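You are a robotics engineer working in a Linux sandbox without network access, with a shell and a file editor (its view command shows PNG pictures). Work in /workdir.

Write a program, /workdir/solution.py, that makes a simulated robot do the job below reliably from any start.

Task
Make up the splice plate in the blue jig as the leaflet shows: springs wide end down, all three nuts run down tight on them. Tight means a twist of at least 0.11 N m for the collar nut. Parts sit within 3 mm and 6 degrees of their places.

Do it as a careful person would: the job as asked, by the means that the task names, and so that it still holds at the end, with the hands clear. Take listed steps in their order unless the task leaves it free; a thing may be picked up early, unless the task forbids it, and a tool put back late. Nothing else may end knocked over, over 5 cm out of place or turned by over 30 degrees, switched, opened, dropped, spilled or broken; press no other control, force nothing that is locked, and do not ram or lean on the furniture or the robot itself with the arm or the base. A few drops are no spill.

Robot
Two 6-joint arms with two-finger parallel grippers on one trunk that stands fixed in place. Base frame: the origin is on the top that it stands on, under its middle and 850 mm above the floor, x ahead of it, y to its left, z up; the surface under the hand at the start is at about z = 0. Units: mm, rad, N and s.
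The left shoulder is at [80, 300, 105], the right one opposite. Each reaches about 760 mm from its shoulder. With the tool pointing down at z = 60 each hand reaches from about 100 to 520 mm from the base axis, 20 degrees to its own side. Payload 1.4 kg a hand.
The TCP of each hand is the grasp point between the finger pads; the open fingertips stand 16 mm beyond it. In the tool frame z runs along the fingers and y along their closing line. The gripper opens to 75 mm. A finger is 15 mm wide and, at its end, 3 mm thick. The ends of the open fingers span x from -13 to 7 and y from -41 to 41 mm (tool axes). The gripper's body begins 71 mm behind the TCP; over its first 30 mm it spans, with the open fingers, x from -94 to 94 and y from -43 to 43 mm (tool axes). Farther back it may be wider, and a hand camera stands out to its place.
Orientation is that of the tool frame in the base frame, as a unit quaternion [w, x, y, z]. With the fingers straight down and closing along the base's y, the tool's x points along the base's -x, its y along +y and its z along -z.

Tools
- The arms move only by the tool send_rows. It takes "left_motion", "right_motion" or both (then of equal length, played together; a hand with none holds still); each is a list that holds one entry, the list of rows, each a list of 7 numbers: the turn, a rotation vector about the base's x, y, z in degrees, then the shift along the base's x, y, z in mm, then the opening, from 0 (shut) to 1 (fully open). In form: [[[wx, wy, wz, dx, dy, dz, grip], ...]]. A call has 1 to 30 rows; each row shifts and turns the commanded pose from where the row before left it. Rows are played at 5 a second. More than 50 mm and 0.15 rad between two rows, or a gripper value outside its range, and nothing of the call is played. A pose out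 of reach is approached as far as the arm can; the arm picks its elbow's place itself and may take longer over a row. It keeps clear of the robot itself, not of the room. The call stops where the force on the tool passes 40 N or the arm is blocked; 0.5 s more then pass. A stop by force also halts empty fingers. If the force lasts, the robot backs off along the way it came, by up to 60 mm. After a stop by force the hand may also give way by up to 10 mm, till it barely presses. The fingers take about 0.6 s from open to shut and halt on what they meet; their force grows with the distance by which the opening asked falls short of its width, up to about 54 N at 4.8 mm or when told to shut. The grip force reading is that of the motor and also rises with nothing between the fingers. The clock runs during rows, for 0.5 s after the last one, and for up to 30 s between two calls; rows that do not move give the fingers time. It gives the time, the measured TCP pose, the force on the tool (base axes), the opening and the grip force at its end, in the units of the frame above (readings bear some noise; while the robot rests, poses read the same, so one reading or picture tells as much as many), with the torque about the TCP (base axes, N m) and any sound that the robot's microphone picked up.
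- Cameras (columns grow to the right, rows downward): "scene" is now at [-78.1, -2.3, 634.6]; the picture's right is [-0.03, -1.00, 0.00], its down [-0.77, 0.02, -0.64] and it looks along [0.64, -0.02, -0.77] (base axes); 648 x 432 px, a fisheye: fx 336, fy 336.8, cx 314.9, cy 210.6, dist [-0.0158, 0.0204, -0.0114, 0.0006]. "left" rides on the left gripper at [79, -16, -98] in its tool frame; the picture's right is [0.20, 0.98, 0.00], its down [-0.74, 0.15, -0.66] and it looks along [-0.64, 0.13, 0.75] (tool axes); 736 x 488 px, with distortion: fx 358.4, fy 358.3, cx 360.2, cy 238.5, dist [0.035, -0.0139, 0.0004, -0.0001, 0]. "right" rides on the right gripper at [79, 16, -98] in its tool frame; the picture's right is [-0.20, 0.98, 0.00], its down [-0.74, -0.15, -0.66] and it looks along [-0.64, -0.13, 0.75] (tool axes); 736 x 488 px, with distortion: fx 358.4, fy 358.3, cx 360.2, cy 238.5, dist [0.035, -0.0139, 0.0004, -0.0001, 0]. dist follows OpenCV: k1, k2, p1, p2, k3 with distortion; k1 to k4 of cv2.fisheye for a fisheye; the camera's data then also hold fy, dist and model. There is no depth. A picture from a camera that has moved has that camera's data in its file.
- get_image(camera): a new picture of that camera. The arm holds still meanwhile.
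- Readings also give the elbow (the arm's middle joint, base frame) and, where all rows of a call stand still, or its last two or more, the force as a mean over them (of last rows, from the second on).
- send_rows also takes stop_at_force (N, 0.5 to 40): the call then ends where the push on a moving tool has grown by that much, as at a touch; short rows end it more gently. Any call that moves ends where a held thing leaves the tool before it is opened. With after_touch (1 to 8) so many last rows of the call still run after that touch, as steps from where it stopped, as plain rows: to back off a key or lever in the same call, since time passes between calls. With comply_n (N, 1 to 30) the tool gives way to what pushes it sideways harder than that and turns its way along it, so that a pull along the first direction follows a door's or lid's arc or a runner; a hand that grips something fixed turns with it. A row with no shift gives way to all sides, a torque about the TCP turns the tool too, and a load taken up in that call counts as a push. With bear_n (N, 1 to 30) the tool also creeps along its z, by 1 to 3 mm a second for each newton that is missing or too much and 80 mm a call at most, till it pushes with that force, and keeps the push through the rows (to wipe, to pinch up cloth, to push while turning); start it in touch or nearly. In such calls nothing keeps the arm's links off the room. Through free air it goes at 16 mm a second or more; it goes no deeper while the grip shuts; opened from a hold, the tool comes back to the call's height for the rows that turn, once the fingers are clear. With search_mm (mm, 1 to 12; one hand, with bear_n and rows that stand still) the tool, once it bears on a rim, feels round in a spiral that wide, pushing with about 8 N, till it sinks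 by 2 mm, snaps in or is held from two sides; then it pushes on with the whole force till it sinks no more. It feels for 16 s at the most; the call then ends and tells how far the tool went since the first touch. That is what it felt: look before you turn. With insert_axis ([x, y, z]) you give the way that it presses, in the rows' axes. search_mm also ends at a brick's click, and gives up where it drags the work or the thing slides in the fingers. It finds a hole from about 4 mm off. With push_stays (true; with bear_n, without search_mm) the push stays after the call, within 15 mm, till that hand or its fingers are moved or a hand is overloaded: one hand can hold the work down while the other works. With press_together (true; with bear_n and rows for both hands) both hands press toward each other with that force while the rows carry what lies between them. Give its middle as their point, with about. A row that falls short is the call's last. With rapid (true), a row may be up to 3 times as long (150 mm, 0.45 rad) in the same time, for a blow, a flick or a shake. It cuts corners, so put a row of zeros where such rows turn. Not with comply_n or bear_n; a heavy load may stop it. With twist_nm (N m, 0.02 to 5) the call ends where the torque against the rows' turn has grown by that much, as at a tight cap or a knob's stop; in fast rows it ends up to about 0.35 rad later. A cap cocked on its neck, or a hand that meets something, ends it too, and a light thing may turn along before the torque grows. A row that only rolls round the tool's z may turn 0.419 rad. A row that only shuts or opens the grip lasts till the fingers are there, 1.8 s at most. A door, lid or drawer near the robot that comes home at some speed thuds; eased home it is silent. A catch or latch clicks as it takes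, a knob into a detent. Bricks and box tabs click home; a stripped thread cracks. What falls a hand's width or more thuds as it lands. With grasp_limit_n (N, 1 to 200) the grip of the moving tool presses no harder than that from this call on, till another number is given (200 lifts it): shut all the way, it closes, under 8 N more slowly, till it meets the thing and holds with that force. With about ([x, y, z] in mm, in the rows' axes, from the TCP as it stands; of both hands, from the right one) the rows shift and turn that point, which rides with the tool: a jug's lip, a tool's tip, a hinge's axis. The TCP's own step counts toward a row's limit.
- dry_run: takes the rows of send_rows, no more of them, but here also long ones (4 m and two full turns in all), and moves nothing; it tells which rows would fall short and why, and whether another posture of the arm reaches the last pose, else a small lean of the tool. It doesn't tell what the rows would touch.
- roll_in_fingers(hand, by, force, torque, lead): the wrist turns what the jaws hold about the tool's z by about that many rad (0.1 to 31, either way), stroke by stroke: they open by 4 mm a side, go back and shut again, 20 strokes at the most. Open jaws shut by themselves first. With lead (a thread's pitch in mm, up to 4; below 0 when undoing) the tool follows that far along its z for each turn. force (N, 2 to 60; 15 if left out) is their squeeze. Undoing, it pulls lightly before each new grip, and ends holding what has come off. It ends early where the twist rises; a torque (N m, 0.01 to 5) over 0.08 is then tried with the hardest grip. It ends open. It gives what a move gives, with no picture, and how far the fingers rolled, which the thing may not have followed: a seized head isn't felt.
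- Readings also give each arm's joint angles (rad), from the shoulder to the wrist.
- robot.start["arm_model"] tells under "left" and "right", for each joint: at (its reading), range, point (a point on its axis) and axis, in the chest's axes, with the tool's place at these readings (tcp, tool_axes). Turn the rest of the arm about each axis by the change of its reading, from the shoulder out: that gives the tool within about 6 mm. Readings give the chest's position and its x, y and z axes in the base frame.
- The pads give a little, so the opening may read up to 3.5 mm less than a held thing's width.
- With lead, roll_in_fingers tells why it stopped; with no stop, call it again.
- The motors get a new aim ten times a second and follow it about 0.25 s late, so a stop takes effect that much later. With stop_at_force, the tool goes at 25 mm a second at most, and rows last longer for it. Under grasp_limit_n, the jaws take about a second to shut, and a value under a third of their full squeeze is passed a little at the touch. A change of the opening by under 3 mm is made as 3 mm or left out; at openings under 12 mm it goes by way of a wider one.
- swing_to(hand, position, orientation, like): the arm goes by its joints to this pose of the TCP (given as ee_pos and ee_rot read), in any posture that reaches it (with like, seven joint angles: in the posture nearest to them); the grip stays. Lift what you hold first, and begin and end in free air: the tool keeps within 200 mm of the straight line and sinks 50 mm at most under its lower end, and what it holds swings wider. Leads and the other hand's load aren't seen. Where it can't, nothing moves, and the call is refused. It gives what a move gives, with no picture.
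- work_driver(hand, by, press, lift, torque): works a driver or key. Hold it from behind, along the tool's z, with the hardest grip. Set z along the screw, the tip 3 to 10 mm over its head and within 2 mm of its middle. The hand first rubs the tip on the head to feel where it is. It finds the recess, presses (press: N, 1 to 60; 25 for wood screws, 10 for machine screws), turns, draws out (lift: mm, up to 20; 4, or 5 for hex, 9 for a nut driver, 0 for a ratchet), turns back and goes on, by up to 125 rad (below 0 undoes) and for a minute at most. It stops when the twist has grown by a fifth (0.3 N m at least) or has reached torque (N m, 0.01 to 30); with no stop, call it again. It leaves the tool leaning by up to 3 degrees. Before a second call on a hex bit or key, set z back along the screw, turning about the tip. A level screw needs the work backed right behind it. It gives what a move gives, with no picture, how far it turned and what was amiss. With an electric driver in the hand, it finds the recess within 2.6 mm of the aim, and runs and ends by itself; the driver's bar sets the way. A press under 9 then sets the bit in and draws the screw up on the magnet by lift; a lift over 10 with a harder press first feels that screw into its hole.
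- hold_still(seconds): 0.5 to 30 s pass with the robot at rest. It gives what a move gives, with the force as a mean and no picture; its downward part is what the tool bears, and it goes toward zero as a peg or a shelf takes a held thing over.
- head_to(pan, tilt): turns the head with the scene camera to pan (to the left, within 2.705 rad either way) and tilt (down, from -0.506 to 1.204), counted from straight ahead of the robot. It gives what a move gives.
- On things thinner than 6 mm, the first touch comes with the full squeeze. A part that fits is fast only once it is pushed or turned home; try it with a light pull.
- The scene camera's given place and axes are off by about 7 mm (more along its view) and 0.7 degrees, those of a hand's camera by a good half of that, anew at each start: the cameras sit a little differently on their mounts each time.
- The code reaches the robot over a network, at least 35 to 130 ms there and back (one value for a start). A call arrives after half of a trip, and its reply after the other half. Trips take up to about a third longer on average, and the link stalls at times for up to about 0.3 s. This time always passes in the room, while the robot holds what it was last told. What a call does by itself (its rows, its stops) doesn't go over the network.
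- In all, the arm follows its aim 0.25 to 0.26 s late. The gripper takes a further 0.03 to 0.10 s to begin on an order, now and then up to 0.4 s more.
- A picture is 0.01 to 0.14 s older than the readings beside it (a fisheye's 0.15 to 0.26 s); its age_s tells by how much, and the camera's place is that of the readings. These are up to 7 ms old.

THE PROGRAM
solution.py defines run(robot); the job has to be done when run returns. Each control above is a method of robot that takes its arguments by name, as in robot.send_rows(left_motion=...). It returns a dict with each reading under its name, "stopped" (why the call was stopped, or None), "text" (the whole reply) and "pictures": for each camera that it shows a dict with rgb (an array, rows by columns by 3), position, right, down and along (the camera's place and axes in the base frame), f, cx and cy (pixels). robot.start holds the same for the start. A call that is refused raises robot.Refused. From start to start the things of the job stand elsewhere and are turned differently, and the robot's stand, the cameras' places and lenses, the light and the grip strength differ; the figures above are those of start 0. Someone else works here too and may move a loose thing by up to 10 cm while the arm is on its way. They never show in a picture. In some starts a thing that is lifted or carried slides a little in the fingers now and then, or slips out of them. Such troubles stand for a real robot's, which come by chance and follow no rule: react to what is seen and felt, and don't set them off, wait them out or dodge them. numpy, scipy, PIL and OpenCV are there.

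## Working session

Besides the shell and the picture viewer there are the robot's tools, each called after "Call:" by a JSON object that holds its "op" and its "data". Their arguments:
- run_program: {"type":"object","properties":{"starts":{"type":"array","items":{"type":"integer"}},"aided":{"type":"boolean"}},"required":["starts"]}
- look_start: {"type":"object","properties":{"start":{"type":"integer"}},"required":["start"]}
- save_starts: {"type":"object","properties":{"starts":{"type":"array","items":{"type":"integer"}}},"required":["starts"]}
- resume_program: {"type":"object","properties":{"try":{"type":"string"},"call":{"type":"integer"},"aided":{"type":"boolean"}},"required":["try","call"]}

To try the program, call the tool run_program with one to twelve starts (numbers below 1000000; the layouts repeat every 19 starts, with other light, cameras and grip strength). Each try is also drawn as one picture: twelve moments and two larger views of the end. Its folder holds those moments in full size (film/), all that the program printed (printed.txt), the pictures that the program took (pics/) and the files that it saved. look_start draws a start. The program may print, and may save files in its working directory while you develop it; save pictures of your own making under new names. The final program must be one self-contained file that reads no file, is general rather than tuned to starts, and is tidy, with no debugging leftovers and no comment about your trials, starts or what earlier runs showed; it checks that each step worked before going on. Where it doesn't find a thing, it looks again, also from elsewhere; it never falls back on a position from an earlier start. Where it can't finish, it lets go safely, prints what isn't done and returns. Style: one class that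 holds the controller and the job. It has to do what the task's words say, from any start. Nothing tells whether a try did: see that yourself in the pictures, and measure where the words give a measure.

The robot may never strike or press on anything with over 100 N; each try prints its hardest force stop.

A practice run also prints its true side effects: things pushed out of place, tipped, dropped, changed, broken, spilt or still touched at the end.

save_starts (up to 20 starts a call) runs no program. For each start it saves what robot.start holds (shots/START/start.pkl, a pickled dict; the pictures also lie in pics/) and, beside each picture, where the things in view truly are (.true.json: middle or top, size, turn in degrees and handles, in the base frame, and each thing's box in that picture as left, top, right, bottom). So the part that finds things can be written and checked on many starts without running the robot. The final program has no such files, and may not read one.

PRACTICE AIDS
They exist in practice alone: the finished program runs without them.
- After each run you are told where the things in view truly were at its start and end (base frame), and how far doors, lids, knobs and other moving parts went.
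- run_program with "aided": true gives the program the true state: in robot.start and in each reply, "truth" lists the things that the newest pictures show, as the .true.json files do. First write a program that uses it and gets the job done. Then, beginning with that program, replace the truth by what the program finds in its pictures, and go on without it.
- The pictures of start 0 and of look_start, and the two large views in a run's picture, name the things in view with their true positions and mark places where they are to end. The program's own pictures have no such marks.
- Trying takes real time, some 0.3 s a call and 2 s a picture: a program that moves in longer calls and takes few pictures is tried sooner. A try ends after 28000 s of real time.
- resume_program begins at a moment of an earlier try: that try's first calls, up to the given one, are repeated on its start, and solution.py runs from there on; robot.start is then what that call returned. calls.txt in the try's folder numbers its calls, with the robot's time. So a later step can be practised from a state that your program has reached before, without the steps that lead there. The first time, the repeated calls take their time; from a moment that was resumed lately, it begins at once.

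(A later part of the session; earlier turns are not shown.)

```bash
cd /workdir; cat src/60_plan.py
```

```text
    # ---------------------------------------------------------------------------------- planning

    def fixed_room(self, points):
        """How near points come to the leaflet, the jig, the wooden rests, the bench's clutter or the robot."""
        robot = [tube(points - self.base_of(arm), 52, -99, 0, 170) for arm in self.arms]
        return np.min([leaflet_solid(points) - 7, jig_solid(points) - 0.5, rests_solid(points) - 1,
                       clutter_solid(points), *robot])

    def parts_about(self, but):
        """Points on all the parts but one."""
        return np.vstack([EZ * -999] + [points_on(thing) for thing in without(self.loose + self.fitted, but)])

    def ground(self, points):
        """The solid of all that a part may lie on or against."""
        plates = [box(apply(inverse(thing.pose), points), 125, 24, -99, PLATE.height)
                  for thing in self.loose + self.fitted if thing.kind is PLATE]
        feet = [box(points - self.base_of(arm), 42, 105, -99, 99) for arm in self.arms]
        return np.min([fixtures_solid(points), leaflet_solid(points), clutter_solid(points), *plates, *feet], 0)

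    def room(self, poses, opening, load=None, but=None):
        """The room that a hand and its load have at these poses, and their height over the board or bench."""
        cloud = np.array([apply(pose, self.outline(opening, load)) for pose in poses])
        spare, parts = self.fixed_room(cloud), self.parts_about(but)
        for pose in poses:
            near = apply(inverse(pose), parts[np.linalg.norm(parts - pose[:3, 3], axis=1) < 190])
            spare = min(spare, hand_solid(near, opening).min(initial=99) - 1.5)
            if load:
                spare = min(spare, load.kind.solid(apply(inverse(load.pose), near)).min(initial=99))
        return spare, board_solid(cloud).min()

    def strain(self, arm, pose):
        """How awkward a pose is for the arm's joints; infinite beyond their limits."""
        joints = self.joints_at(arm, pose)
        slack = np.degrees(np.minimum(joints - JOINT_LOW, JOINT_HIGH - joints))
        if slack.min() < 0:
            return np.inf
        links = apply(self.footing(self.state), arm_points(arm.base, joints))
        if leaflet_solid(np.vstack([np.linspace(*links[:2], 6), links[2]])).min() < 48:
            return np.inf
        return np.clip(np.array([5, 5, 25, 4, 5, 12]) - slack, 0, None) @ [1, 1, 0.6, 1.5, 1, 0.5]

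    def meets_body(self, arm, pose):
        """Whether the robot would refuse to bring a hand down to a pose, as being too near to the arm's own base."""
        base = self.base_of(arm)
        if np.linalg.norm((apply(pose, hand_points(FULL_OPENING)) - base)[:, :2], axis=1).min() > 125:
            return False
        inward = 4 * unit((base - pose[:3, 3]) * [1, 1, 0])
        way = [self.tucked(arm, pose), self.eased(arm, backed(pose, APPROACH)), pose, shifted(pose, inward)]
        joints = [joints_for(arm.base, self.read_pose(arm))] + [self.joints_at(arm, goal) for goal in way]
        path = [tool_pose(arm.base, angles) for start, end, count in zip(joints, joints[1:], (12, 8, 6, 2))
                for angles in np.linspace(start, end, count)]
        rows = self.rows_for(arm, [step_between(*pair) for pair in zip(path, path[1:])])
        return "robot's body" in self.robot.dry_run(**{f'{arm.side}_motion': [rows]})['text']

    def eased(self, arm, pose):
        """The pose, leant outward about the fingertips and drawn in, as far as the arm's joints demand."""
        for _ in range(30):
            joints = self.joints_at(arm, pose)
            outward, aside, _ = (self.footing(self.state)[:3, :3] @ spin(2, joints[0])).T
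            excess = min(2.0, np.degrees(joints[3] - JOINT_HIGH[3]) + 1)
            if excess > 0.1:
                pose = backed(nudged(backed(pose, -FINGER_TIP), np.r_[0, 0, 0, -excess * aside]), FINGER_TIP)
            elif joints[2] < JOINT_LOW[2] + 0.03:
                pose = shifted(pose, -5 * outward)
            else:
                break
        return pose

    @staticmethod
    def outline(opening, load):
        """Points on a hand and on its load, in the tool frame."""
        return np.vstack([hand_points(round(opening))] + ([points_on(load)] if load else []))

    def free_way(self, arm, poses):
        """The least room on the way through these poses when the joints turn evenly."""
        joints = [self.joints_at(arm, pose) for pose in poses]
        way = [arm.trim @ self.modelled(arm, angles, self.state) for start, end in zip(joints, joints[1:])
               for angles in np.linspace(start, end, 3 + int(np.abs(end - start).max() / 0.05))[1:-1]]
        return min(self.room(way, max(self.opening(arm), arm.grip * FULL_OPENING), arm.held))

    def lifted(self, arm, pose):
        """The pose raised till the hand and its load pass over all that stands on the board."""
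        bottom = apply(pose, self.outline(self.opening(arm), arm.held))[:, 2].min()
        return self.eased(arm, shifted(pose, EZ * max(0.0, TRAVEL_HEIGHT - bottom)))

    def tucked(self, arm, pose):
        """A pose near the arm's own base, in the same direction and with the same roll."""
        joints = self.joints_at(arm, pose)
        return self.modelled(arm, np.r_[joints[0], TUCKED, joints[5]], self.state)

    def route(self, arm, goal):
        """Takes the hand to a pose in free air, round the leaflet if need be."""
        def ways_out(pose):
            high = self.lifted(arm, pose)
            back = shifted(high, EX * min(0.0, max(-130.0, 10 - high[0, 3])))
            return [[], [high], [high, back], [high, back, self.tucked(arm, back)], [high, self.tucked(arm, high)]]

        if gap(self.tool(arm), goal) > 80:
            arm.trim = np.eye(4)
        start, goal, best = self.tool(arm), self.eased(arm, goal), (-np.inf, None)
        needed = min(self.room([start, goal], self.opening(arm), arm.held))
        needed = min(12.0, needed - 0.2 * abs(needed))
        for way in sorted((out + back[::-1] for out, back in product(ways_out(start), ways_out(goal))), key=len):
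            if best[0] < needed and all(self.strain(arm, pose) < np.inf for pose in way):
                best = max(best, (self.free_way(arm, [start, *way, goal]), way), key=lambda found: found[0])
        if best[0] < min(0.0, needed) - 3:
            raise RuntimeError(f'there is no free way for the {arm.side} arm')
        self.sweep(arm, *best[1], goal)

    def park(self, arm):
        if not arm.parked:
            self.route(arm, self.modelled(arm, np.r_[np.sign(arm.base[1]) * 0.7, PARKED, 0], self.state))
            arm.parked = True

    def travel(self, arm, goal):
        """Takes the hand to a pose in free air, with the other one out of its way."""
        self.park(*without(self.arms, arm))
        arm.parked = False
        self.route(arm, goal)

    def vantage(self, arm, point, distance, swing=0.0):
        """The cost and the pose of the best view of a point, turned by about swing from straight on."""
        aim = apply(arm.mount, distance * unit(np.array([0, -0.33, 1])))
        ahead = bearing(point - apply(self.footing(self.state), [*arm.base, 0]))
        best = (np.inf, None)
        for cost, yaw, lean in sorted((abs(yaw - swing) / 10 + abs(lean) / 3, yaw, lean)
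                                      for yaw in range(-90, 91, 15) for lean in range(-20, 51, 10)):
            if cost >= best[0]:
                break
            rotation = pointing(ahead + yaw, lean)
            pose = pose_of(point - rotation @ aim, rotation)
            cost += self.strain(arm, pose)
            sight = np.linspace(point, apply(pose, arm.mount[:3, 3]), 20)
            if cost < best[0] and leaflet_solid(sight).min() > 5:
                if apply(pose, hand_points(FULL_OPENING))[:, 2].min() > 75 and self.room([pose], FULL_OPENING)[0] > 12:
                    best = (cost, pose)
        return best

    # ------------------------------------------------------------------------------ getting ready

    def find_jig(self):
        """Draws both hands back and finds the jig with the head's camera."""
        for arm in self.arms:
            pose = self.read_pose(arm)
            joints = joints_for(arm.base, pose)
            self.glide(arm, shifted(pose, EX * min(0.0, 240 - pose[0, 3])), 30)
            self.sweep(arm, tool_pose(arm.base, np.r_[np.sign(arm.base[1]) * 0.7, PARKED, joints[5]]))
            arm.parked = True
        best = (0.0, None)
        for pan in (0.2, 0.8, -0.5):
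            self.reading = self.robot.head_to(pan=pan, tilt=0.9)
            self.reading = self.robot.hold_still(seconds=0.5)
            picture = self.robot.get_image(camera='scene')['pictures']['scene']
            best = max(best, jig_in(make_view(picture, camera_pose(picture))), key=lambda found: found[0])
            if best[0] > 0.45:
                break
        if best[0] < 0.15:
            raise RuntimeError('the jig was not found')
        self.stand = inverse(best[1])

    def calibrate(self, arm):
        """Learns how the camera sits on the hand and how far the joints' readings are off."""
        pictures, mounted, good = [self.robot.start['pictures'][arm.side]], False, 0
        near = np.clip(self.base_of(arm)[1], -80, 80)
        for y, distance, swing in ((near / 2, 270, 0), (near, 230, 55), (near, 230, -55), (0, 240, 0), (near, 300, 25)):
            _, pose = self.vantage(arm, np.array([0, y, JIG_TOP]), distance, swing)
            if pose is not None and good < 3:
                if not mounted:
                    pictures.append(self.robot.get_image(camera=arm.side)['pictures'][arm.side])
                    mounted = self.calibrate_mount(arm, pictures)
                self.travel(arm, pose)
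                good += self.look(arm).anchored
                arm.calibrated = mounted and good > 0

    # ------------------------------------------------------------------------------ finding parts

    def missing(self, least_match):
        """The kinds of which not all parts are set in, or known with this match and likely to be real."""
        known = self.fitted + [thing for thing in self.loose if thing.match > least_match and promising(thing)]
        return [kind for kind in PARTS if sum(thing.kind is kind for thing in known) < kind.count]

    def note(self, thing):
        """Keeps a thing that was seen, unless something that is better known has its place."""
        if thing.match > FAINT and not any(clash(thing, other) for other in self.fitted):
            rivals = [other for other in self.loose if clash(thing, other)]
            if thing.match > best_of(rivals).match:
                denials = sum(np.linalg.norm(middle(thing.kind, thing.pose) - point) < 21 for point in self.vacated)
                thing.failures = max([denials] + [other.failures for other in rivals])
                self.loose = [other for other in self.loose if not clash(thing, other)] + [thing]

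    def quiet(self, view, but=None):
        """The view without the fixtures and without the parts that are surely known, but for one."""
        things = self.fitted + [one for one in without(self.loose, but) if one.match > SURE and one.failures < 1]
        plates = [placed(thing.pose, plate_edges(EZ)) for thing in things if thing.kind is PLATE]
        return hushed(view, np.vstack([fixture_edges(), *plates]),
                      [thing for thing in things if thing.kind is not PLATE])

    def scan(self, view):
        """Notes the loose parts that a picture shows."""
        if PLATE in self.missing(0.7):
            self.note(find_plate(view))
        kinds, tried = without(self.missing(np.inf), PLATE), [EZ * 999]
        for _ in range(14):
            rest = self.quiet(view)
            spots = [spot for spot in busy_spots(rest) if np.linalg.norm(spot - tried, axis=1).min() > 18]
            if not spots:
                break
            tried.append(spots[0])
            thing = recognise(rest, spots[0], kinds, self.ground)
            shown = in_sight(view, project(view, points_on(thing))).mean() if thing.kind else 0
            if shown > (0.7 if thing.match > SURE else 0.93):
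                self.note(thing)

    def inspect_point(self, point, distance, swing=0.0):
        """A picture of a point from the hand that sees it best, or None."""
        views = [(*self.vantage(arm, point, distance, swing), arm) for arm in self.working()]
        _, pose, arm = min(views, key=lambda view: view[0] + 3 * view[2].parked)
        if pose is None:
            return None
        arm.grip = 1.0
        self.travel(arm, pose)
        return self.look(arm)

    def search(self, kinds, least_match, swings=SWINGS, near=None):
        """Looks over the board, or only near a point, until all of these kinds are known with this match."""
        for swing in swings:
            while len(self.unseen[swing]) and any(kind in kinds for kind in self.missing(least_match)):
                point, rest = self.unseen[swing][0], self.unseen[swing][1:]
                if near is not None and np.linalg.norm((point - near)[:2]) > 110:
                    break
                view = self.inspect_point(point, 270, swing)
                self.unseen[swing] = rest[~well_seen(view, rest)] if view else rest
                if view:
                    self.scan(view)
```

```bash
cd /workdir; cat src/65_moves.py; cat src/85_job.py
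```

```text
    # ---------------------------------------------------------------------------- choosing a move

    def awkwardness(self, arm, pose, opening, thing, give=0.0):
        """The cost of having the hand at a pose by a thing; infinite where it lacks more room than give."""
        cost = self.strain(arm, pose)
        if cost == np.inf:
            return cost
        spare, ground = self.room([pose], opening, but=thing)
        lack = max(0.0, -spare, -ground - 3)
        return cost + 1.5 * max(0.0, 7 - spare) + max(0.0, -ground) + 10 * lack if lack <= give else np.inf

    def grips(self, thing, most_lean=180, give=0.0):
        """The grips that the arms can take on a loose thing, the easiest first."""
        kind, up, tilt, found = thing.kind, thing.pose[2, :3], lean_of(thing.pose), []
        level_line = bearing(up) if 8 < tilt < 172 else 0.0
        for way in kind.holds:
            down, depth = -EZ, way.depth
            if tilt > 60:
                down, depth = -up, min(depth, apply(thing.pose, EZ * way.level)[2] - lowest(kind, thing.pose) - 0.6)
            for yaw, lean in product(np.arange(0, 360, way.step) + level_line * (way.step < 20),
                                     [lean for lean in way.leans if abs(lean) <= most_lean]):
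                rotation = pointing(yaw, lean)
                (_, across, along), (x, _, z) = up @ rotation, down @ rotation
                if along > -0.55 or abs(across) > 0.33 or z < 0.3:
                    continue
                rise = max(0.0, way.bite * z + max(FINGER_NEAR * x, FINGER_FAR[-1] * x) - depth)
                pose = pose_of(EZ * way.level - rise * down - rotation[:, 2] * (FINGER_TIP - way.bite), rotation)
                tool = thing.pose @ pose
                # Fingers that close across the plate would find no floor beside a washer that lies on it.
                if kind is WASHER and on_jig(thing) and abs(tool[1, 1]) < 0.9:
                    continue
                cost = way.cost + np.degrees(np.arccos(min(-along, 1))) / 5 + 25 * abs(across)
                cost += 6 * sum(np.linalg.norm(step_between(tool, other)) < 20 for other in self.tried)
                if tilt < 60:
                    # The camera sees a bolt's head best when the fingers close along it.
                    cost += abs(lean) / 12 + 5 * rotation[1, 1] ** 2 if kind is BOLT else abs(lean) / 4
                found += [SimpleNamespace(arm=arm, pose=pose, hold=way, lean=lean, give=give, taking=None,
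                                          opening=way.width + spare, cost=cost + self.detour(arm, tool) + extra)
                          for arm, (spare, extra) in product(self.working(), ((19, 0), (11, 4)))]
        return sorted(found, key=lambda grip: grip.cost)

    @staticmethod
    def detour(arm, pose):
        """The cost of turning a hand that is already near to this pose; the most for one that is not."""
        step = step_between(arm.last_view, pose)
        return 6.0 if np.linalg.norm(step[:3]) > 90 else min(6.0, np.linalg.norm(step[3:]) / 4)

    def best_move(self, thing, grips, goals_for):
        """Of the grips the one that is best both to take and to reach one of its goals with; or None."""
        best, onward = (np.inf, None), {}
        for grip in grips:
            if grip.cost >= best[0]:
                break
            if grip.taking is None:
                pose = thing.pose @ grip.pose
                grip.taking = self.strain(grip.arm, backed(pose, 25)) / 2
                if grip.taking < np.inf:
                    grip.taking += self.awkwardness(grip.arm, pose, grip.opening, thing, grip.give)
            key = (grip.arm.side, id(grip.hold), grip.lean, round(bearing(grip.pose[:3, 1])) % thing.kind.repeat)
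            if grip.cost + grip.taking < best[0]:
                if key not in onward:
                    onward[key], _ = self.best_goal(grip.arm, thing, inverse(grip.pose), goals_for(grip),
                                                    grip.hold.width + 11)
                cost = grip.cost + grip.taking + onward[key]
                if cost < best[0] and self.meets_body(grip.arm, thing.pose @ grip.pose):
                    grip.taking = np.inf
                elif cost < best[0]:
                    best = (cost, grip)
        return best[1] and SimpleNamespace(grip=best[1], goals_for=goals_for, direct=False)

    def best_goal(self, arm, thing, held, goals, opening, give=0.0):
        """Of the poses for a part that is held so, the cost of the best and that pose."""
        best = (np.inf, None)
        for cost, goal in goals:
            pose = goal @ inverse(held)
            if cost < best[0] and pose[2, 2] < -0.5:
                roll = self.joints_at(arm, pose)[5]
                cost += self.strain(arm, shifted(pose, EZ * 12)) / 2 + abs(roll + (1.6 if thing.kind is NUT else 0))
                if cost < best[0]:
                    cost += self.awkwardness(arm, pose, opening, thing, give)
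                if cost < best[0] and (on_jig(altered(thing, pose=goal)) or not self.meets_body(arm, pose)):
                    best = (cost, goal)
        return best

    @staticmethod
    def seats(kind, place):
        """The like poses of a part as it enters its place, each with its cost."""
        height = max(kind.seat, kind.mouth - 20) + 3
        return [(0.0, pose_of((0, place, height), turn(EZ, yaw + 90))) for yaw in range(0, 360, kind.repeat)]

    def direct_move(self, thing, place):
        """The best move that takes an upright thing straight to a place, or None."""
        kind = thing.kind
        arms = [self.nearest_arm(EY * place)] if kind is NUT else self.arms
        grips = [grip for grip in self.grips(thing, kind.most_lean)
                 if grip.hold.width == kind.holds[0].width and any(grip.arm is arm for arm in arms)]
        return self.best_move(thing, grips, lambda _: self.seats(kind, place))

    def relay_spots(self, thing, place):
        """Free points on the board from which a part can be taken straight to a place, each with its cost."""
        arm, now = self.nearest_arm(EY * place), thing.pose
        base, parts, spots = self.base_of(arm), np.vstack([self.parts_about(thing), *self.vacated[-3:]]), []
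        for spot in RELAY_SPOTS:
            distance, reach = np.linalg.norm([spot - now[:3, 3], spot - base], axis=1)
            spare = min(self.fixed_room(spot + shift_grid(20, 10) + [0, 0, 9]),
                        np.linalg.norm(parts[:, :2] - spot[:2], axis=1).min() - 30)
            if spare > 6 and reach > 170 and (distance > 25 or lean_of(now) > 8):
                strain = self.strain(arm, pose_of(spot + [0, 0, 22], pointing(bearing(spot - base))))
                thing.pose = pose_of(spot)
                if strain < np.inf and self.direct_move(thing, place):
                    cramp = max(0.0, 25 - spare) / 2 + max(0.0, 240 - reach) / 10
                    spots.append((strain + cramp + distance / 60, spot))
                thing.pose = now
        return sorted(spots, key=lambda spot: spot[0])

    def working(self):
        return [arm for arm in self.arms if arm.calibrated]

    def nearest_arm(self, point):
        return min(self.working(), key=lambda arm: np.linalg.norm(point - self.base_of(arm)))

    def base_of(self, arm):
        return apply(self.footing(self.state), [*arm.base, 0])

    def lay_goals(self, kind, grip, tilts, spots, headings=HEADINGS):
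        """Poses on the spots for a gripped part, tilted about the fingers' closing line toward the headings."""
        goals, reaches = [], [np.linalg.norm(spot - self.base_of(grip.arm)) for _, spot in spots]
        near = [(cost + max(0.0, reach - 360, 2 * (240 - reach)) / 10, spot)
                for (cost, spot), reach in zip(spots, reaches) if reach < 470]
        for (cost, spot), tilt in product(sorted(near, key=lambda spot: spot[0])[:4], tilts):
            rotation = turn(EY, tilt) @ turn(EZ, 90 - bearing(grip.pose[:3, 1]))
            drop = lowest(kind, pose_of((0, 0, 0), rotation))
            for heading in headings:
                pose = pose_of((0, 0, -drop), turn(EZ, heading + 180 * (tilt < 0)) @ rotation)
                goals.append((cost + abs(tilt) / 4, shifted(pose, spot - middle(kind, pose) * [1, 1, 0])))
        return sorted(goals, key=lambda goal: goal[0])

    def stand_up(self, thing, grips, spots):
        """The best move that leaves a thing upright on one of the spots, or None."""
        kind = thing.kind
        return self.best_move(thing, grips, partial(self.lay_goals, kind, tilts=kind.rights_from, spots=spots))

    def turn_over(self, thing, grips, spots):
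        """A move that leaves a thing on its side, where and how it can then be stood up; or None."""
        kind, now, tilts = thing.kind, thing.pose, (thing.kind.side, -thing.kind.side)
        for spot, heading in product(spots[:12:2], range(0, 360, 45)):
            goals_for = partial(self.lay_goals, kind, tilts=tilts, spots=[spot], headings=[heading])
            move = self.best_move(thing, grips, goals_for)
            if move:
                thing.pose = goals_for(move.grip)[0][1]
                onward = self.stand_up(thing, self.grips(thing), spots)
                thing.pose = now
                if onward and onward.grip.taking < 12:
                    return move
        return None

    def plan(self, thing, place):
        """The next move for a loose thing: into the jig if it can, else to where it lies better; or None."""
        kind = thing.kind
        move = (lean_of(thing.pose) < 8 or kind in (PLATE, WASHER)) and self.direct_move(thing, place)
        if move:
            move.direct = True
        if move or kind is PLATE:
            return move
        spots = self.relay_spots(thing, place)
        # Where there is no grip with room to spare, the fingers may feel their way until they touch.
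        for give in (0.0, 2.0, 4.5, 7.0):
            grips = self.grips(thing, give=give)
            move = self.stand_up(thing, grips, spots) or (kind.side and self.turn_over(thing, grips, spots))
            if move:
                return move
        return None

    # ----------------------------------------------------------------------------------- the job

    def fitted_at(self, kind, place):
        return next((thing for thing in self.fitted if thing.kind is kind and thing.place == place), None)

    def undone(self):
        """The leaflet's steps that remain, in their order."""
        return [step for step in STEPS if not self.fitted_at(*step)]

    def leeway(self, kind, place):
        """How much more than its slack a part may lie aside: a little more each time it has been set right."""
        return 0.3 * self.touch_ups[kind.name, place]

    def next_part(self, kind, place):
        """The loose part to go on with: one that is at the place already, else the most promising."""
        def candidates():
            return [thing for thing in self.loose if thing.kind is kind]

        def away(thing):
            return np.linalg.norm(thing.pose[:2, 3] - (0, place)) > 25

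        lost_at = self.lost_at.pop(kind.name, None)
        if lost_at is not None:
            if np.linalg.norm(lost_at[:2] - (0, place)) < 60:
                seen = self.inspect_place(kind, place)
                if seen.match > FAIR:
                    self.loose.append(seen)
            self.unseen = dict.fromkeys(SWINGS, LOOKOUTS[np.linalg.norm(LOOKOUTS - lost_at, axis=1).argsort()])
            self.search([kind], FAIR, near=lost_at)
        if not any(promising(thing) for thing in candidates()):
            self.search([kind], FAINT)
        if not candidates():
            raise RuntimeError(f'no {kind.name} was found')
        return min(candidates(), key=lambda thing: (away(thing), thing.failures, thing.match < FAIR, -thing.pose[1, 3]))

    def bring(self, thing, place):
        """Sets a loose thing in at its place and returns it; or only lays it down better, and returns None."""
        thing.failures += 1
        kind, move = thing.kind, self.approach(thing, place)
        arm, entered = move.grip.arm, has_entered(thing, place)
        self.take(thing, move.grip)
        if not move.direct:
            arm.held.failures = min(0, arm.held.failures - 2)
            self.lift(arm)
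            self.lay_down(arm, move.goals_for)
            return None
        if not entered:
            self.lift(arm)
            self.enter(arm, place)
        if kind is NUT:
            return self.run_down(arm, place)
        (self.lower_ring if kind in RINGS else self.lower)(arm, place)
        return self.check_set(arm, self.let_go(arm), place)

    def attempt(self, kind, place):
        """Moves one part of a kind toward its place; tells whether it now sits there."""
        thing = self.next_part(kind, place)
        if not sits(thing, place, self.leeway(kind, place)):
            self.touch_ups[kind.name, place] += has_entered(thing, place)
            thing = (self.centre if kind in RINGS and is_down(thing, place) else self.bring)(thing, place)
            if not thing or (kind is not NUT and not sits(thing, place, self.leeway(kind, place))):
                return False
        thing.place = place
        self.loose = [other for other in self.loose if not clash(thing, other)]
        self.fitted.append(thing)
        return True

    def still_sits(self, kind, place):
        """Looks, once, whether a fitted part has been moved since; if so, it counts as loose again."""
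        if (kind.name, place) in self.reviewed:
            return True
        seen, fitted = self.inspect_place(kind, place), self.fitted_at(kind, place)
        self.reviewed.add((kind.name, place))
        if seen.match > FAIR and not sits(seen, place, self.leeway(kind, place) + 0.4):
            self.loose.append(seen)
        elif kind is SPRING and seen.match < FAINT:
            self.forget(fitted)
        else:
            return True
        self.fitted = without(self.fitted, fitted)
        return False

    def recover(self, place):
        """After trouble, sets down what a hand still holds and draws the hands up."""
        self.turning = None
        for arm in self.arms:
            if arm.held:
                kind, before = arm.held.kind, altered(arm.held, pose=arm.held.home)
                if is_down(before, place):
                    self.let_go(arm)
                    continue
                self.glide(arm, self.lifted(arm, self.tool(arm)), 8)
                spots = [] if kind is PLATE else self.relay_spots(before, place)
                self.lay_down(arm, partial(self.lay_goals, kind, tilts=kind.rights_from, spots=spots))
            elif not arm.parked and self.tool(arm)[2, 3] < TRAVEL_HEIGHT + 10:
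                self.withdraw(arm, 12 if arm.grip == 0 else 0)

    def fit(self, kind, place):
        """Gets one part to its place in spite of troubles, unless a part below it has to be set right first."""
        below = [(PLATE, 0.0), (WASHER, place)] if kind is SPRING else [(SPRING, place)] if kind is NUT else []
        trouble, self.tried, self.unseen = None, [], dict.fromkeys(SWINGS, LOOKOUTS)
        for _ in range(20):
            if self.reading['time_s'] > PATIENCE:
                raise RuntimeError(trouble or 'the job has taken too long')
            try:
                if trouble:
                    self.recover(place)
                trouble = None
                if not all(self.still_sits(*step) for step in below) or self.attempt(kind, place):
                    return
            except self.troubles as error:
                trouble = error
        raise RuntimeError(trouble or f'the {kind.name} does not come to sit at its place')

    def stand_clear(self):
        """Leaves both hands empty and away from the work."""
        with suppress(*self.troubles):
            self.recover(0.0)
        for arm in self.arms:
            with suppress(*self.troubles):
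                if arm.held:
                    self.advance(arm, shifted(self.tool(arm), -EZ * self.tool(arm)[2, 3]))
                    self.let_go(arm)
                self.park(arm)

    def work(self):
        """Does the whole job, and says how it ended."""
        try:
            self.find_jig()
            for arm in self.arms:
                self.calibrate(arm)
            if not self.working():
                raise RuntimeError('neither hand camera finds the jig')
            self.search(PARTS, FAIR, swings=[0])
            while self.undone():
                self.fit(*self.undone()[0])
        except self.troubles as error:
            print(f'Stopped, as {error}.')
        self.stand_clear()
        undone = Counter(kind.name for kind, _ in self.undone())
        if undone:
            print('Not fitted:', ', '.join(f'{count} x {name}' for name, count in undone.items()))
        else:
            print('The splice plate is made up and its three nuts are tight.')


def run(robot):
    SpliceJob(robot).work()
```

```bash
cd /workdir; cat dev/lg.sh; cat dev/ck.py; ls runs/024_start170 | head -40; tail -40 runs/024_start170/dev.txt | cut -c1-220
```

```text
#!/bin/bash
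# lg.sh run from to : compact log between call numbers
awk -v a=$2 -v b=$3 '$1+0>=a && $1+0<=b || (/SHORT|STOP|SOUND|REFUSED/ && $2+0>=a && $2+0<=b)' /workdir/runs/$1/dev.txt | sed -e 's/ jump .*//; s/ F \[.*//; s/  */ /g; s/\[ /[/g; s/\.\([] ]\)/\1/g; s/RuntimeError//; s/yaw \(-*[0-9]*\)\.0/yaw \1/; s/'"'"'//g' | cut -c1-170
from lib import *
class Un(pickle.Unpickler):
    def persistent_load(s,n): return BYNAME[n]
def load(run,tag):
    job=SpliceJob.__new__(SpliceJob); job.__dict__.update(Un(open(f'/workdir/runs/{run}/ck_{tag}.pkl','rb')).load()); return job
calls.txt
ck_bolt-100.pkl
ck_bolt0.pkl
ck_bolt100.pkl
ck_nut-100.pkl
ck_nut0.pkl
ck_nut100.pkl
ck_plate0.pkl
ck_spring-100.pkl
ck_spring0.pkl
ck_spring100.pkl
ck_washer-100.pkl
ck_washer0.pkl
ck_washer100.pkl
dev.txt
film
film.png
log.pkl
pics
printed.txt
solution.py
views.pkl
   DRY 1385 every row is in reach
   DRY 1386 every row is in reach
   DRY 1387 every row is in reach
   DRY 1388 every row is in reach
1388 t2095  plan nut -100.0 None
   DRY 1389 every row is in reach
   DRY 1390 every row is in reach
   DRY 1391 every row is in reach
   DRY 1392 every row is in reach
1392 t2095  plan nut -100.0 None
1392 t2095 TROUBLE RuntimeError('the nut cannot be gripped where it lies') ['attempt', 'bring', 'approach']
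1392 t2095 ATTEMPT nut -100.0 cpu 368
1392 t2095 search {} ['nut']
1392 t2095 searched; missing ['nut']
   DRY 1393 every row is in reach
   DRY 1394 every row is in reach
   DRY 1395 every row is in reach
   DRY 1396 every row is in reach
1396 t2095  plan nut -100.0 None
   DRY 1397 every row is in reach
   DRY 1398 every row is in reach
   DRY 1399 every row is in reach
   DRY 1400 every row is in reach
1400 t2095  plan nut -100.0 None
1400 t2095 TROUBLE RuntimeError('the nut cannot be gripped where it lies') ['attempt', 'bring', 'approach']
1400 t2095 ATTEMPT nut -100.0 cpu 377
1400 t2095 search {} ['nut']
1400 t2095 searched; missing ['nut']
   DRY 1401 every row is in reach
   DRY 1402 every row is in reach
   DRY 1403 every row is in reach
   DRY 1404 every row is in reach
1404 t2095  plan nut -100.0 None
   DRY 1405 every row is in reach
   DRY 1406 every row is in reach
   DRY 1407 every row is in reach
   DRY 1408 every row is in reach
1408 t2095  plan nut -100.0 None
1408 t2095 TROUBLE RuntimeError('the nut cannot be gripped where it lies') ['attempt', 'bring', 'approach']
END 1410 t2249 cpu 386 [('plate', [0, 1, 40], 0, 90), ('washer', [1, 1, 44], 0, 45), ('washer', [1, -100, 44], 0, -135), ('spring', [1, -100, 57], 0, 65), ('nut', [0, 100, 74], 0, 158), ('nut', [0, 0, 74], 0, 96), ('nut'
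```

```bash
cd /workdir; grep -n "nut -100" runs/024_start170/dev.txt | head -5; grep -v DRY runs/024_start170/dev.txt | awk '/ATTEMPT nut -100/ && !s {s=1} s' | head -50 | cut -c1-240; cat src/70_measure.py
```

```text
373: 952 t1430 ATTEMPT nut -100.0 cpu 157
381:1019 t1550  plan nut -100.0 None
384:1025 t1568 ATTEMPT nut -100.0 cpu 175
392:1130 t1784  plan nut -100.0 None
397:1134 t1784  plan nut -100.0 None
 952 t1430 ATTEMPT nut -100.0 cpu 157
 952 t1430 search {} ['nut']
1015 t1550  note 0.34 nut [ 182.2 -199.    22.6] lean 111.4 yaw 99 | true [ 219. -460.    7.] tilt 180 yaw 86.0
1015 t1550 searched; missing []
1019 t1550  plan nut -100.0 None
1022 t1562  FORGET 0.34 nut [ 182.2 -199.    22.6] lean 111.4 yaw 99 | true [ 219. -460.    7.] tilt 180 yaw 86.0
1022 t1562 TROUBLE RuntimeError('the nut is no longer where it was seen') ['attempt', 'bring', 'approach', 'locate', 'locate']
1025 t1568 ATTEMPT nut -100.0 cpu 175
1025 t1568 search {} ['nut']
1126 t1784  note 0.40 nut [ 189.8 -191.4   22.4] lean 140.0 yaw 80 | true [ 219. -460.    7.] tilt 180 yaw 86.0
1126 t1784 searched; missing []
1130 t1784  plan nut -100.0 None
1134 t1784  plan nut -100.0 None
1138 t1784  plan nut -100.0 None
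1138 t1784 TROUBLE RuntimeError('the nut cannot be gripped where it lies') ['attempt', 'bring', 'approach']
1138 t1784 ATTEMPT nut -100.0 cpu 207
1142 t1784  plan nut -100.0 None
1146 t1784  plan nut -100.0 None
1146 t1784 TROUBLE RuntimeError('the nut cannot be gripped where it lies') ['attempt', 'bring', 'approach']
1146 t1784 ATTEMPT nut -100.0 cpu 216
1146 t1784 search {} ['nut']
1155 t1824  note 0.33 nut [234.5 223.2  22.6] lean 111.8 yaw 43 | true [  0. 100.  74.] tilt 0 yaw 158.0
1155 t1824 searched; missing []
1159 t1824  plan nut -100.0 ('left', 'lean', 160, 'lvl', 0.5, 'bite', 3.5, 'open', 45, 'give', 4.5, 'relay')
1161 t1834  FORGET 0.33 nut [234.5 223.2  22.6] lean 111.8 yaw 43 | true [  0. 100.  74.] tilt 0 yaw 158.0
1161 t1834 TROUBLE RuntimeError('the nut is no longer where it was seen') ['attempt', 'bring', 'approach', 'locate', 'locate']
1164 t1839 ATTEMPT nut -100.0 cpu 221
1164 t1839 search {} ['nut']
   SHORT 1211 right hand out of reach, approached as far as the arm can: row 26 (row 26: the arm would meet the other arm; short by 18.0 mm and 0.035 rad)
1280 t2095 searched; missing ['nut']
1284 t2095  plan nut -100.0 None
1288 t2095  plan nut -100.0 None
1288 t2095 TROUBLE RuntimeError('the nut cannot be gripped where it lies') ['attempt', 'bring', 'approach']
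1288 t2095 ATTEMPT nut -100.0 cpu 254
1288 t2095 search {} ['nut']
1288 t2095 searched; missing ['nut']
1292 t2095  plan nut -100.0 None
1296 t2095  plan nut -100.0 None
1296 t2095 TROUBLE RuntimeError('the nut cannot be gripped where it lies') ['attempt', 'bring', 'approach']
1296 t2095 ATTEMPT nut -100.0 cpu 262
1296 t2095 search {} ['nut']
1296 t2095 searched; missing ['nut']
1300 t2095  plan nut -100.0 None
1304 t2095  plan nut -100.0 None
1304 t2095 TROUBLE RuntimeError('the nut cannot be gripped where it lies') ['attempt', 'bring', 'approach']
1304 t2095 ATTEMPT nut -100.0 cpu 272
1304 t2095 search {} ['nut']
1304 t2095 searched; missing ['nut']
1308 t2095  plan nut -100.0 None
1312 t2095  plan nut -100.0 None

    # --------------------------------------------------------------------------------- measuring

    @staticmethod
    def refit(view, thing, screen=None):
        """A loose thing fitted anew, near to where and how it was last seen."""
        kind, level = thing.kind, abs(thing.pose[2, 2]) > 0.99
        poses = [pose_of(thing.pose[:3, 3], rotation) for family in kind.attitudes for rotation in family
                 if level and rotation[2, 2] * thing.pose[2, 2] > 0.98]
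        poses = poses or [nudged(thing.pose, np.r_[0, 0, 0, 0, 0, yaw]) for yaw in (-4, 0, 4)]
        tilt = 0.7 if level else 4
        return best_fit(view, kind, poses, shift_grid(13, 1), (3, 3, 2, tilt, tilt, 15), screen)

    def locate(self, view, thing, doubt=False):
        """Measures a loose thing in a close picture that does not hide it; in doubt, also how it may lie otherwise."""
        kind, screen = thing.kind, self.screen(view.arm, view.tool)
        if shown_share(view, thing, screen) < 0.5 and not any(has_entered(thing, place) for place in POCKETS):
            return
        rest = view if kind is PLATE or on_jig(thing) else self.quiet(view, thing)
        best = self.refit(rest, thing, screen)
        enough = FAIR if on_jig(thing) else SURE if not doubt else 0.75 if lean_of(thing.pose) < 8 else np.inf
        if best.match < enough:
            other = (find_plate(view) if kind is PLATE else
                     recognise(self.quiet(view, thing), middle(kind, thing.pose), [kind], self.ground, 16))
            best = other if other.match > max(FAINT, best.match - 0.04 * doubt) else best
        if best.match < FAINT and (best.match < TRACE or thing.match < FAIR or is_bare_board(view, best)):
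            self.forget(thing)
            self.scan(view)
            raise RuntimeError(f'the {kind.name} is no longer where it was seen')
        same = np.linalg.norm(middle(kind, best.pose) - middle(kind, thing.pose)) < 8
        thing.pose, thing.match, thing.eye = best.pose, max(best.match, same * thing.match), view.pose[:3, 3]
        # A thing that was misjudged from afar may be known twice.
        for other in without(self.loose, thing):
            if other.kind is kind and gap(other.pose, thing.pose) < 70 and shown_share(view, other, screen) > 0.8:
                if self.refit(hushed(view, fixture_edges(), [thing]), other, screen).match < TRACE:
                    self.loose = without(self.loose, other)

    def forget(self, thing):
        """Drops a thing from those that are known; if it was surely there, it is sought round that place."""
        self.loose = without(self.loose, thing)
        self.vacated.append(middle(thing.kind, thing.pose))
        if thing.match > FAIR:
            self.lost_at[thing.kind.name] = self.vacated[-1]

    def check_load(self, view):
        """Measures how the held part lies in the fingers, in which it may have slid or swung; returns the match."""
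        arm, tool = view.arm, view.tool
        kind, pose = arm.held.kind, tool @ arm.held.pose
        bare = altered(view, clear=np.ones_like(view.clear))
        others = self.screen(arm, tool, arm.held)

        def screen(points):
            return np.minimum(finger_solid(apply(inverse(tool), points), view.opening) - 0.8, others(points))

        across, pad = tool[:3, 1], backed(tool, 3 - FINGER_TIP)
        down = unit(-EZ + across[2] * across)
        axes = np.array([np.cross(across, down), across, down]).T
        sigmas = (2, 0.5, 1.5, 0.7, 2.5, 4 if kind in (BOLT, SPRING) else 0.7)
        depths, yaws = (range(-6, 31, 3), (-20, 0, 20)) if kind is BOLT else (range(-6, 10, 3), [0])
        best = refined(bare, kind, pose, sigmas, screen, axes)
        for slides, pitches, margin in ((depths if kind is BOLT else [0], [0], 0.04), (depths, [0], 0.1),
                                        (depths, [-4, 4] if kind is PLATE else [-30, -14, 14, 30], 0.14)):
            if margin < 0.1 or best.match < 0.38:
                starts = [nudged(pad, np.r_[slide * down, pitch * across]) @ inverse(pad) @ pose
                          @ pose_of(rotation=turn(EZ, yaw)) for slide, pitch, yaw in product(slides, pitches, yaws)]
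                other = best_fit(bare, kind, starts, shift_grid(5, 0.7, [axes[:, 0]]), sigmas, screen, axes)
                best = other if other.match > max(best.match + margin, FAINT) else best
        if best.match > TRACE:
            arm.held.pose = inverse(tool) @ best.pose
        return best.match

    def check_bolt(self, view, place):
        """Measures where the tip of the bolt at a place is, by what shows of it above the other parts."""
        bolt, *above = [thing for thing in self.fitted if thing.place == place or thing.kind is PLATE]
        top = max(thing.kind.seat + thing.kind.height for thing in above)
        others = self.screen(view.arm, view.tool, bolt)
        upright = pose_of((*bolt.pose[:2, 3], BOLT.seat), turn(EZ, 90))
        fit = refined(view, BOLT, upright, (1.2, 1.2, 0.3, 0.3, 0.3, 2),
                      lambda points: np.minimum(others(points), points[..., 2] - top - 1))
        if fit.match > 0.3:
            bolt.pose = fit.pose
        return apply(bolt.pose, EZ * BOLT.height)[:2]

    def check_seat(self, view, kind, place):
        """The part of this kind as a picture shows it at a place: on its seat, or stuck on its way there."""
        screen = self.screen(view.arm, view.tool, self.fitted_at(kind, place))
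        rotations = kind.attitudes[0] if kind in (SPRING, NUT) else [turn(EZ, 90)]
        heights = np.arange(kind.seat, NUT_DOWN - 1, -2.5) if kind is NUT else [kind.seat]
        poses = [pose_of((0, place, height), rotation) for height, rotation in product(heights, rotations)]
        sigmas = (2, 2, 1.5 if kind is NUT else 0.3, 0.7, 0.7, 15 if len(rotations) > 1 else 2)
        seen = best_fit(view, kind, poses, shift_grid(2 if kind in (BOLT, NUT) else 5, 0.7), sigmas, screen)
        if kind is BOLT:
            poses = [nudged(pose_of((0, place, height), turn(EZ, 90)), np.r_[0, 0, 0, turn_step])
                     for height, turn_step in product((FRAME_TOP - 4, FRAME_TOP), shift_grid(20, 10))]
            stuck = best_fit(view, kind, poses, shift_grid(4, 1), (2, 2, 1, 4, 4, 6), screen)
            seen = stuck if stuck.match > seen.match + 0.06 else seen
        return NOTHING if is_feigned(view, seen, place) else seen

    def inspect_place(self, kind, place, *views):
        """The part of this kind at a place, by these pictures and by as many more from other sides as it takes."""
        sights = [self.check_seat(view, kind, place) for view in views]
        for swing, end in zip(SWINGS[::-1], (105, -105, 0)):
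            if sum(sight.match > FAIR for sight in sights) < kind.sights:
                view = self.inspect_point(np.array([0, place + end * (kind is PLATE), kind.seat + 10]), 190, swing)
                if view:
                    sights.append(self.check_seat(view, kind, place))
        return merged(sights)
```

```bash
cd /workdir; cat src/75_handle.py src/80_nuts.py
```

```text
    # ---------------------------------------------------------------------------------- handling

    def approach(self, thing, place):
        """Brings a hand over a loose thing and measures it; returns the move that is planned for it."""
        kind, swings, guessed = thing.kind, [SWINGS[(thing.failures + glance) % 3] for glance in (0, 2)], False
        for visit in range(6):
            before, view = thing.pose, None
            move = (visit or thing.failures < 2 or has_entered(thing, place)) and self.plan(thing, place)
            if move:
                arm = move.grip.arm
                arm.grip = min(1.0, move.grip.opening / FULL_OPENING)
                self.travel(arm, backed(before @ move.grip.pose, APPROACH))
                view = self.look(arm)
            elif swings:
                view = self.inspect_point(middle(kind, before), 210, swings.pop())
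            elif lean_of(before) > 8 and not guessed:
                # What seems to lie out of reach may stand upright, nearer by on the same line of sight.
                thing.pose, guessed = resting(thing.eye, kind, np.eye(3), middle(kind, before), BOARD_TOP), True
            else:
                break
            if view:
                self.locate(view, thing, doubt=True)
            if move and self.follow(thing, before, move.grip):
                return move
        raise RuntimeError(f'the {kind.name} cannot be gripped where it lies')

    def follow(self, thing, before, grip):
        """Carries a grip over to a thing's new measure; tells whether that is near enough for the grip to do."""
        repeat = thing.kind.repeat if thing.kind.repeat > 15 and lean_of(before) < 60 else 2
        goal = max((thing.pose @ pose_of(rotation=turn(EZ, own)) for own in range(0, 360, repeat)),
                   key=lambda pose: np.sum(pose[:3, :3] * before[:3, :3])) @ grip.pose
        step, grip.pose = step_between(before @ grip.pose, goal), inverse(thing.pose) @ goal
        return (np.linalg.norm(step[:3]) < 14 and np.linalg.norm(step[3:]) < 12
                and self.awkwardness(grip.arm, goal, grip.opening, thing, grip.give + 2) < np.inf)

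    def hover(self, kind, grip, goal):
        """Brings the open fingers just over a part that they are to grip at a pose, and takes a picture there."""
        self.glide(grip.arm, backed(goal, kind.height - grip.hold.level + grip.hold.bite + 6), 8, rest=1)
        return self.look(grip.arm)

    def close_on(self, kind, grip, goal, within):
        """Feels the open fingers down to within that many mm of a pose, and shuts them on a part."""
        # A part that lies flat is gripped with the fingertips just off what it lies on, which they feel for.
        arm, beyond = grip.arm, 3.5 if grip.hold.bite < 3 else 0.0
        short = self.advance(arm, backed(goal, -beyond), goal[:3, 2], beyond + 2.5 if beyond else None, 4 + beyond)
        if short > 8:
            raise RuntimeError(f'the fingers met something on their way to the {kind.name}')
        if beyond:
            self.ease_off(arm)
        elif short < 1:
            self.settle(arm, goal, within, 3)
        self.set_opening(arm, 0, grasp_limit_n=kind.squeeze)
        if abs(self.opening(arm) - grip.hold.width) > 3.5:
            raise RuntimeError(f'the fingers closed badly on the {kind.name}')

    def take(self, thing, grip):
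        """Takes hold of a loose thing that the hand is over."""
        arm, kind, before = grip.arm, thing.kind, thing.pose
        self.locate(self.hover(kind, grip, before @ grip.pose), thing)
        self.tried.append(pose_of(middle(kind, thing.pose) - middle(kind, before)) @ before @ grip.pose)
        self.close_on(kind, grip, self.tried[-1], 1.5)
        held, yaw = inverse(self.tool(arm)) @ thing.pose, bearing(thing.pose[:3, 0])
        held[1, 3] -= apply(held, EZ * grip.hold.level)[1]
        arm.held = altered(thing, pose=held, width=self.opening(arm), home=thing.pose, free_push=np.inf,
                           facing=turn(EZ, yaw - wrapped(yaw - 90, kind.repeat)))
        self.loose, self.tried = without(self.loose, thing), self.tried[:-1]

    def ease_off(self, arm):
        """Raises the tool until it has just left what it pressed on."""
        start = self.tool(arm)[2, 3]
        for _ in range(6):
            if self.tool(arm)[2, 3] < start + 0.4:
                self.play(arm, [np.r_[0, 0, 0.6, 0, 0, 0]])

    def lift(self, arm, height=30.0):
        self.glide(arm, self.eased(arm, shifted(self.tool(arm), EZ * height)), 6)

    def withdraw(self, arm, wider=14.0):
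        """Opens the fingers and draws the hand back along them."""
        self.set_opening(arm, self.opening(arm) + wider)
        self.glide(arm, backed(self.tool(arm), 25), 6)
        self.glide(arm, self.eased(arm, backed(self.tool(arm), APPROACH - 25)), 10, rest=1)

    def let_go(self, arm):
        """Leaves the held thing where it is, among the loose ones, and returns it."""
        thing, arm.held = arm.held, None
        thing.pose, thing.match = self.tool(arm) @ thing.pose, 1.0
        self.loose.append(thing)
        self.withdraw(arm)
        return thing

    def lay_down(self, arm, goals_for):
        """Sets the held part down at the best of the poses that suit its grip, else where it came from."""
        self.check_load(self.look(arm))
        goals = goals_for(SimpleNamespace(arm=arm, pose=inverse(arm.held.pose)))
        _, goal = self.best_goal(arm, arm.held, arm.held.pose, goals, self.opening(arm) + 12, give=4.0)
        goal = arm.held.home if goal is None else goal
        self.travel(arm, shifted(self.eased(arm, goal @ inverse(arm.held.pose)), EZ * 40))
        self.check_load(self.look(arm))
        for _ in range(3):
            if self.advance(arm, shifted(self.eased(arm, goal @ inverse(arm.held.pose)), EZ * -12), free=26) < 18:
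                break
        thing = self.let_go(arm)
        self.locate(self.look(arm), thing, doubt=True)

    @staticmethod
    def over(arm, spot, height):
        """The tool's pose that holds its part upright over a spot, with its underside at a height."""
        return pose_of((*spot, height), arm.held.facing) @ inverse(arm.held.pose)

    def underside(self, arm):
        return (self.tool(arm) @ arm.held.pose)[2, 3]

    def wriggle(self, arm):
        """Presses the held part lightly, and circles and twists it, so that it slips off a rim that it sticks on."""
        start, share = self.underside(arm), np.linspace(0, 1, 25)
        swell, angle, zero = np.sin(np.pi * share), 4 * np.pi * share, np.zeros(25)
        path = np.c_[2.8 * swell * np.cos(angle), 2.8 * swell * np.sin(angle), -PRESS * np.minimum(1, 5 * share),
                     zero, zero, arm.held.kind.twist * swell * np.sin(1.5 * angle)]
        self.play(arm, [*np.diff(path, axis=0), STILL])
        self.play(arm, [np.r_[0, 0, 0.8 * max(0.0, PRESS + self.underside(arm) - start), 0, 0, 0]])

    def enter(self, arm, place):
        """Brings the held part over its place and feels it into the pocket or onto the bolt."""
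        kind, spot = arm.held.kind, (0, place)
        _, seat = self.best_goal(arm, arm.held, arm.held.pose, self.seats(kind, place), self.opening(arm) + 12)
        if seat is None:
            raise RuntimeError(f'the {kind.name} lies awkwardly in the fingers')
        arm.held.facing = seat[:3, :3]
        self.travel(arm, self.over(arm, spot, kind.mouth + 32))
        view = self.look(arm)
        self.check_load(view)
        if kind not in (BOLT, PLATE):
            spot = self.check_bolt(view, place)
        for aim in np.add(spot, ((0, 0), (0, 0), (1.5, 0), (-1.5, 0), (0, 1.5), (0, -1.5))):
            self.advance(arm, self.over(arm, aim, kind.mouth + 7), free=3)
            self.check_load(self.look(arm))
            arm.held.free_push = self.push(arm, -EZ)
            inside = self.over(arm, aim, kind.mouth - 6)
            if self.advance(arm, inside, gate=7.5, press=kind is NUT) > 2 and kind is not NUT:
                self.wriggle(arm)
                self.advance(arm, inside, gate=np.inf, least=arm.held.free_push)
            if self.underside(arm) < entry_height(kind):
                return
            self.glide(arm, self.over(arm, aim, kind.mouth + 16), 6)
        raise RuntimeError(f'the {kind.name} does not enter its place')

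    def lower(self, arm, place):
        """Brings a bolt or the plate that has entered its place down on the middle of its seat."""
        kind, spot = arm.held.kind, (0, place)
        if kind is PLATE:
            self.advance(arm, self.over(arm, spot, kind.seat + 7), gate=np.inf, free=3)
            self.check_load(self.look(arm))
            self.settle(arm, self.over(arm, spot, max(self.underside(arm), kind.seat + 4)), 0.6, 4)
        for allowance in (3, 4.5, 4.5):
            self.advance(arm, self.over(arm, spot, kind.seat - 10), gate=np.inf, least=arm.held.free_push + TOUCH)
            aside, _, height = (self.tool(arm) @ arm.held.pose)[:3, 3]
            if abs(aside) > 3.5:
                break
            if height < kind.seat + allowance:
                if kind is BOLT:
                    self.settle(arm, self.over(arm, spot, height + 0.5), 0.6, 4)
                return
            self.wriggle(arm)
        raise RuntimeError(f'the {kind.name} does not go down to its seat')

    def lower_ring(self, arm, place):
        """Brings a ring down its bolt. It and the fingertips stay off the parts below, lest they drag them."""
        def above_seat(clearance):
            tips = apply(self.tool(arm), hand_points(round(self.opening(arm))))[:, 2].min()
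            return self.over(arm, (0, place), kind.seat + clearance + max(0.0, self.underside(arm) - tips + 2))

        kind = arm.held.kind
        self.advance(arm, above_seat(5), free=3, least=arm.held.free_push)
        if self.check_load(self.look(arm)) < TRACE or lean_of(self.tool(arm) @ arm.held.pose) > 12:
            raise RuntimeError(f'the {kind.name} has swung in the fingers')
        goal = above_seat(2)
        if self.advance(arm, goal, free=3) > 5:
            raise RuntimeError(f'the {kind.name} does not go down to its seat')
        self.settle(arm, goal, 0.5, 4)

    def check_set(self, arm, thing, place):
        """Measures how a part that the hand has just let go of lies at its place."""
        seen = self.inspect_place(thing.kind, place, self.look(arm))
        if seen.match < FAINT:
            self.forget(thing)
            raise RuntimeError(f'the {thing.kind.name} has not stayed at its place')
        thing.pose = seen.pose
        return thing

    def centre(self, ring, place):
        """Pinches a ring that lies beside the middle of its seat, so that the fingers push it there.

        A washer can only be pinched along the plate; across the plate it is slid in the fingers.
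        """
        kind, offset = ring.kind, ring.pose[:2, 3] - (0, place)
        line, across = (EY[:2], offset[0]) if kind is WASHER else (unit(offset), 0.0)
        home = SimpleNamespace(kind=kind, pose=pose_of((across, place, kind.seat)))
        self.loose, self.lost_at[kind.name] = without(self.loose, ring), ring.pose[:3, 3]
        grips = [grip for grip in self.grips(home, kind.most_lean)
                 if grip.hold is kind.holds[-1] and abs(grip.pose[:2, 1] @ line) > 0.95]
        move = self.best_move(home, grips, lambda _: self.seats(kind, place))
        if not move:
            raise RuntimeError(f'the {kind.name} cannot be gripped at its place')
        arm, goal = move.grip.arm, home.pose @ move.grip.pose
        arm.grip = move.grip.opening / FULL_OPENING
        self.travel(arm, backed(goal, APPROACH))
        self.look(arm)
        self.hover(kind, move.grip, goal)
        self.close_on(kind, move.grip, goal, 0.5)
        if abs(across) > 1:
            self.settle(arm, shifted(self.tool(arm), [-across, 0, 0.5]), 0.6, 4)
        self.withdraw(arm)
        self.loose.append(ring)
        del self.lost_at[kind.name]
        return self.check_set(arm, ring, place)

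    # ------------------------------------------------------------------------- running nuts down

    def stroke_limits(self, arm, place):
        """The highest and the lowest yaw of the tool between which the arm can turn a nut at a place."""
        spot = np.array([0, place, BOLT_TOP + 15])
        yaws = bearing(spot - self.base_of(arm)) + np.arange(-140, 141, 2)
        runs = groupby(yaws, lambda yaw: self.strain(arm, pose_of(spot, pointing(yaw))) < np.inf)
        longest = max((list(run) for free, run in runs if free), key=len)
        return longest[-1] - 2, longest[0] + 2

    @staticmethod
    def check_nut(view, nut, place):
        """Measures a nut on its bolt."""
        poses = [pose_of((0, place, nut.pose[2, 3] + rise), rotation)
                 for rotation, rise in product(NUT.attitudes[0], (-1.5, 1.5))]
        fit = best_fit(view, NUT, poses, shift_grid(2.5, 0.7), (1, 1, 2, 0.7, 0.7, 15))
        if fit.match < FAINT:
            raise RuntimeError('the nut is no longer on its bolt')
        nut.pose = shifted(fit.pose, EZ * (nut.pose[2, 3] - fit.pose[2, 3]) / 3)

    def regrip(self, arm, nut, place, yaw, highest, squeeze):
        """Opens the fingers, goes back from a yaw as far as the arm can, and grips the nut's flats at a new yaw."""
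        def over(heading):
            flats = NUT.holds[0]
            return pose_of(apply(nut.pose, EZ * flats.level) + EZ * (FINGER_TIP - flats.bite + 1), pointing(heading))

        def on_flats(heading):
            return min(highest, heading - wrapped(heading - bearing(nut.pose[:3, 0]), NUT.repeat))

        self.set_opening(arm, 36)
        self.settle(arm, over(yaw), 2.5, 2)
        start = on_flats(highest - 18)
        self.roll(arm, over(yaw), start - yaw, 16)
        self.check_nut(self.look(arm), nut, place)
        start = on_flats(start)
        for _ in range(2):
            self.settle(arm, over(start), 1.0, 3)
            self.set_opening(arm, 0, grasp_limit_n=squeeze)
            excess = self.opening(arm) - NUT.holds[0].width
            if abs(excess) < 3.5:
                return start
            # The fingers have met the flange below the flats, or the bolt above them.
            nut.pose = shifted(nut.pose, EZ * 2.5 * np.sign(excess))
            self.set_opening(arm, 36)
        raise RuntimeError('the fingers closed badly on the nut')

    def run_down(self, arm, place):
        """Screws the held nut down, stroke by stroke, until it is down and resists a slow turn as well."""
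        def yaw_near(expected):
            return expected + wrapped(bearing(-self.tool(arm)[:3, 0]) - expected)

        highest, lowest_yaw = self.stroke_limits(arm, place)
        held, arm.held, self.turning = arm.held, None, place
        nut = SimpleNamespace(kind=NUT, pose=self.tool(arm) @ held.pose)
        self.lost_at[NUT.name] = nut.pose[:3, 3]
        yaw, run, stalls = yaw_near((highest + lowest_yaw) / 2), 0.0, 0
        for stroke in range(24):
            degrees = max(lowest_yaw - yaw, -60 if stalls else -360)
            sink = -degrees / 360 * THREAD_LEAD + (1.5 if 0 < run < 700 else 0)
            ran = self.roll(arm, self.tool(arm), degrees, 4 if stalls else 16, sink, twist_nm=TIGHT)
            if stroke == 0 and nut.pose[2, 3] > BOLT_TOP - 4:
                # A nut may wander on the bolt's tip before it catches the thread; it is steered back.
                self.look(arm)
                aside = (self.fitted_at(BOLT, place).pose - self.tool(arm) @ held.pose)[:3, 3] * [1, 1, 0]
                self.settle(arm, shifted(self.tool(arm), aside), 1.2, 3)
            turned, stalls = yaw_near(yaw + degrees / 2) - yaw, 0 if ran else stalls + 1
            nut.pose, run = nudged(nut.pose, np.r_[0, 0, turned / 360 * THREAD_LEAD, 0, 0, turned]), run - turned
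            low = run > 1500 or nut.pose[2, 3] < NUT_DOWN + 3
            if stalls >= 2 and low:
                self.withdraw(arm)
                del self.lost_at[NUT.name]
                return nut
            yaw = self.regrip(arm, nut, place, yaw + turned, highest, 40 if stalls or low else 15)
        raise RuntimeError('the nut does not run down')
```

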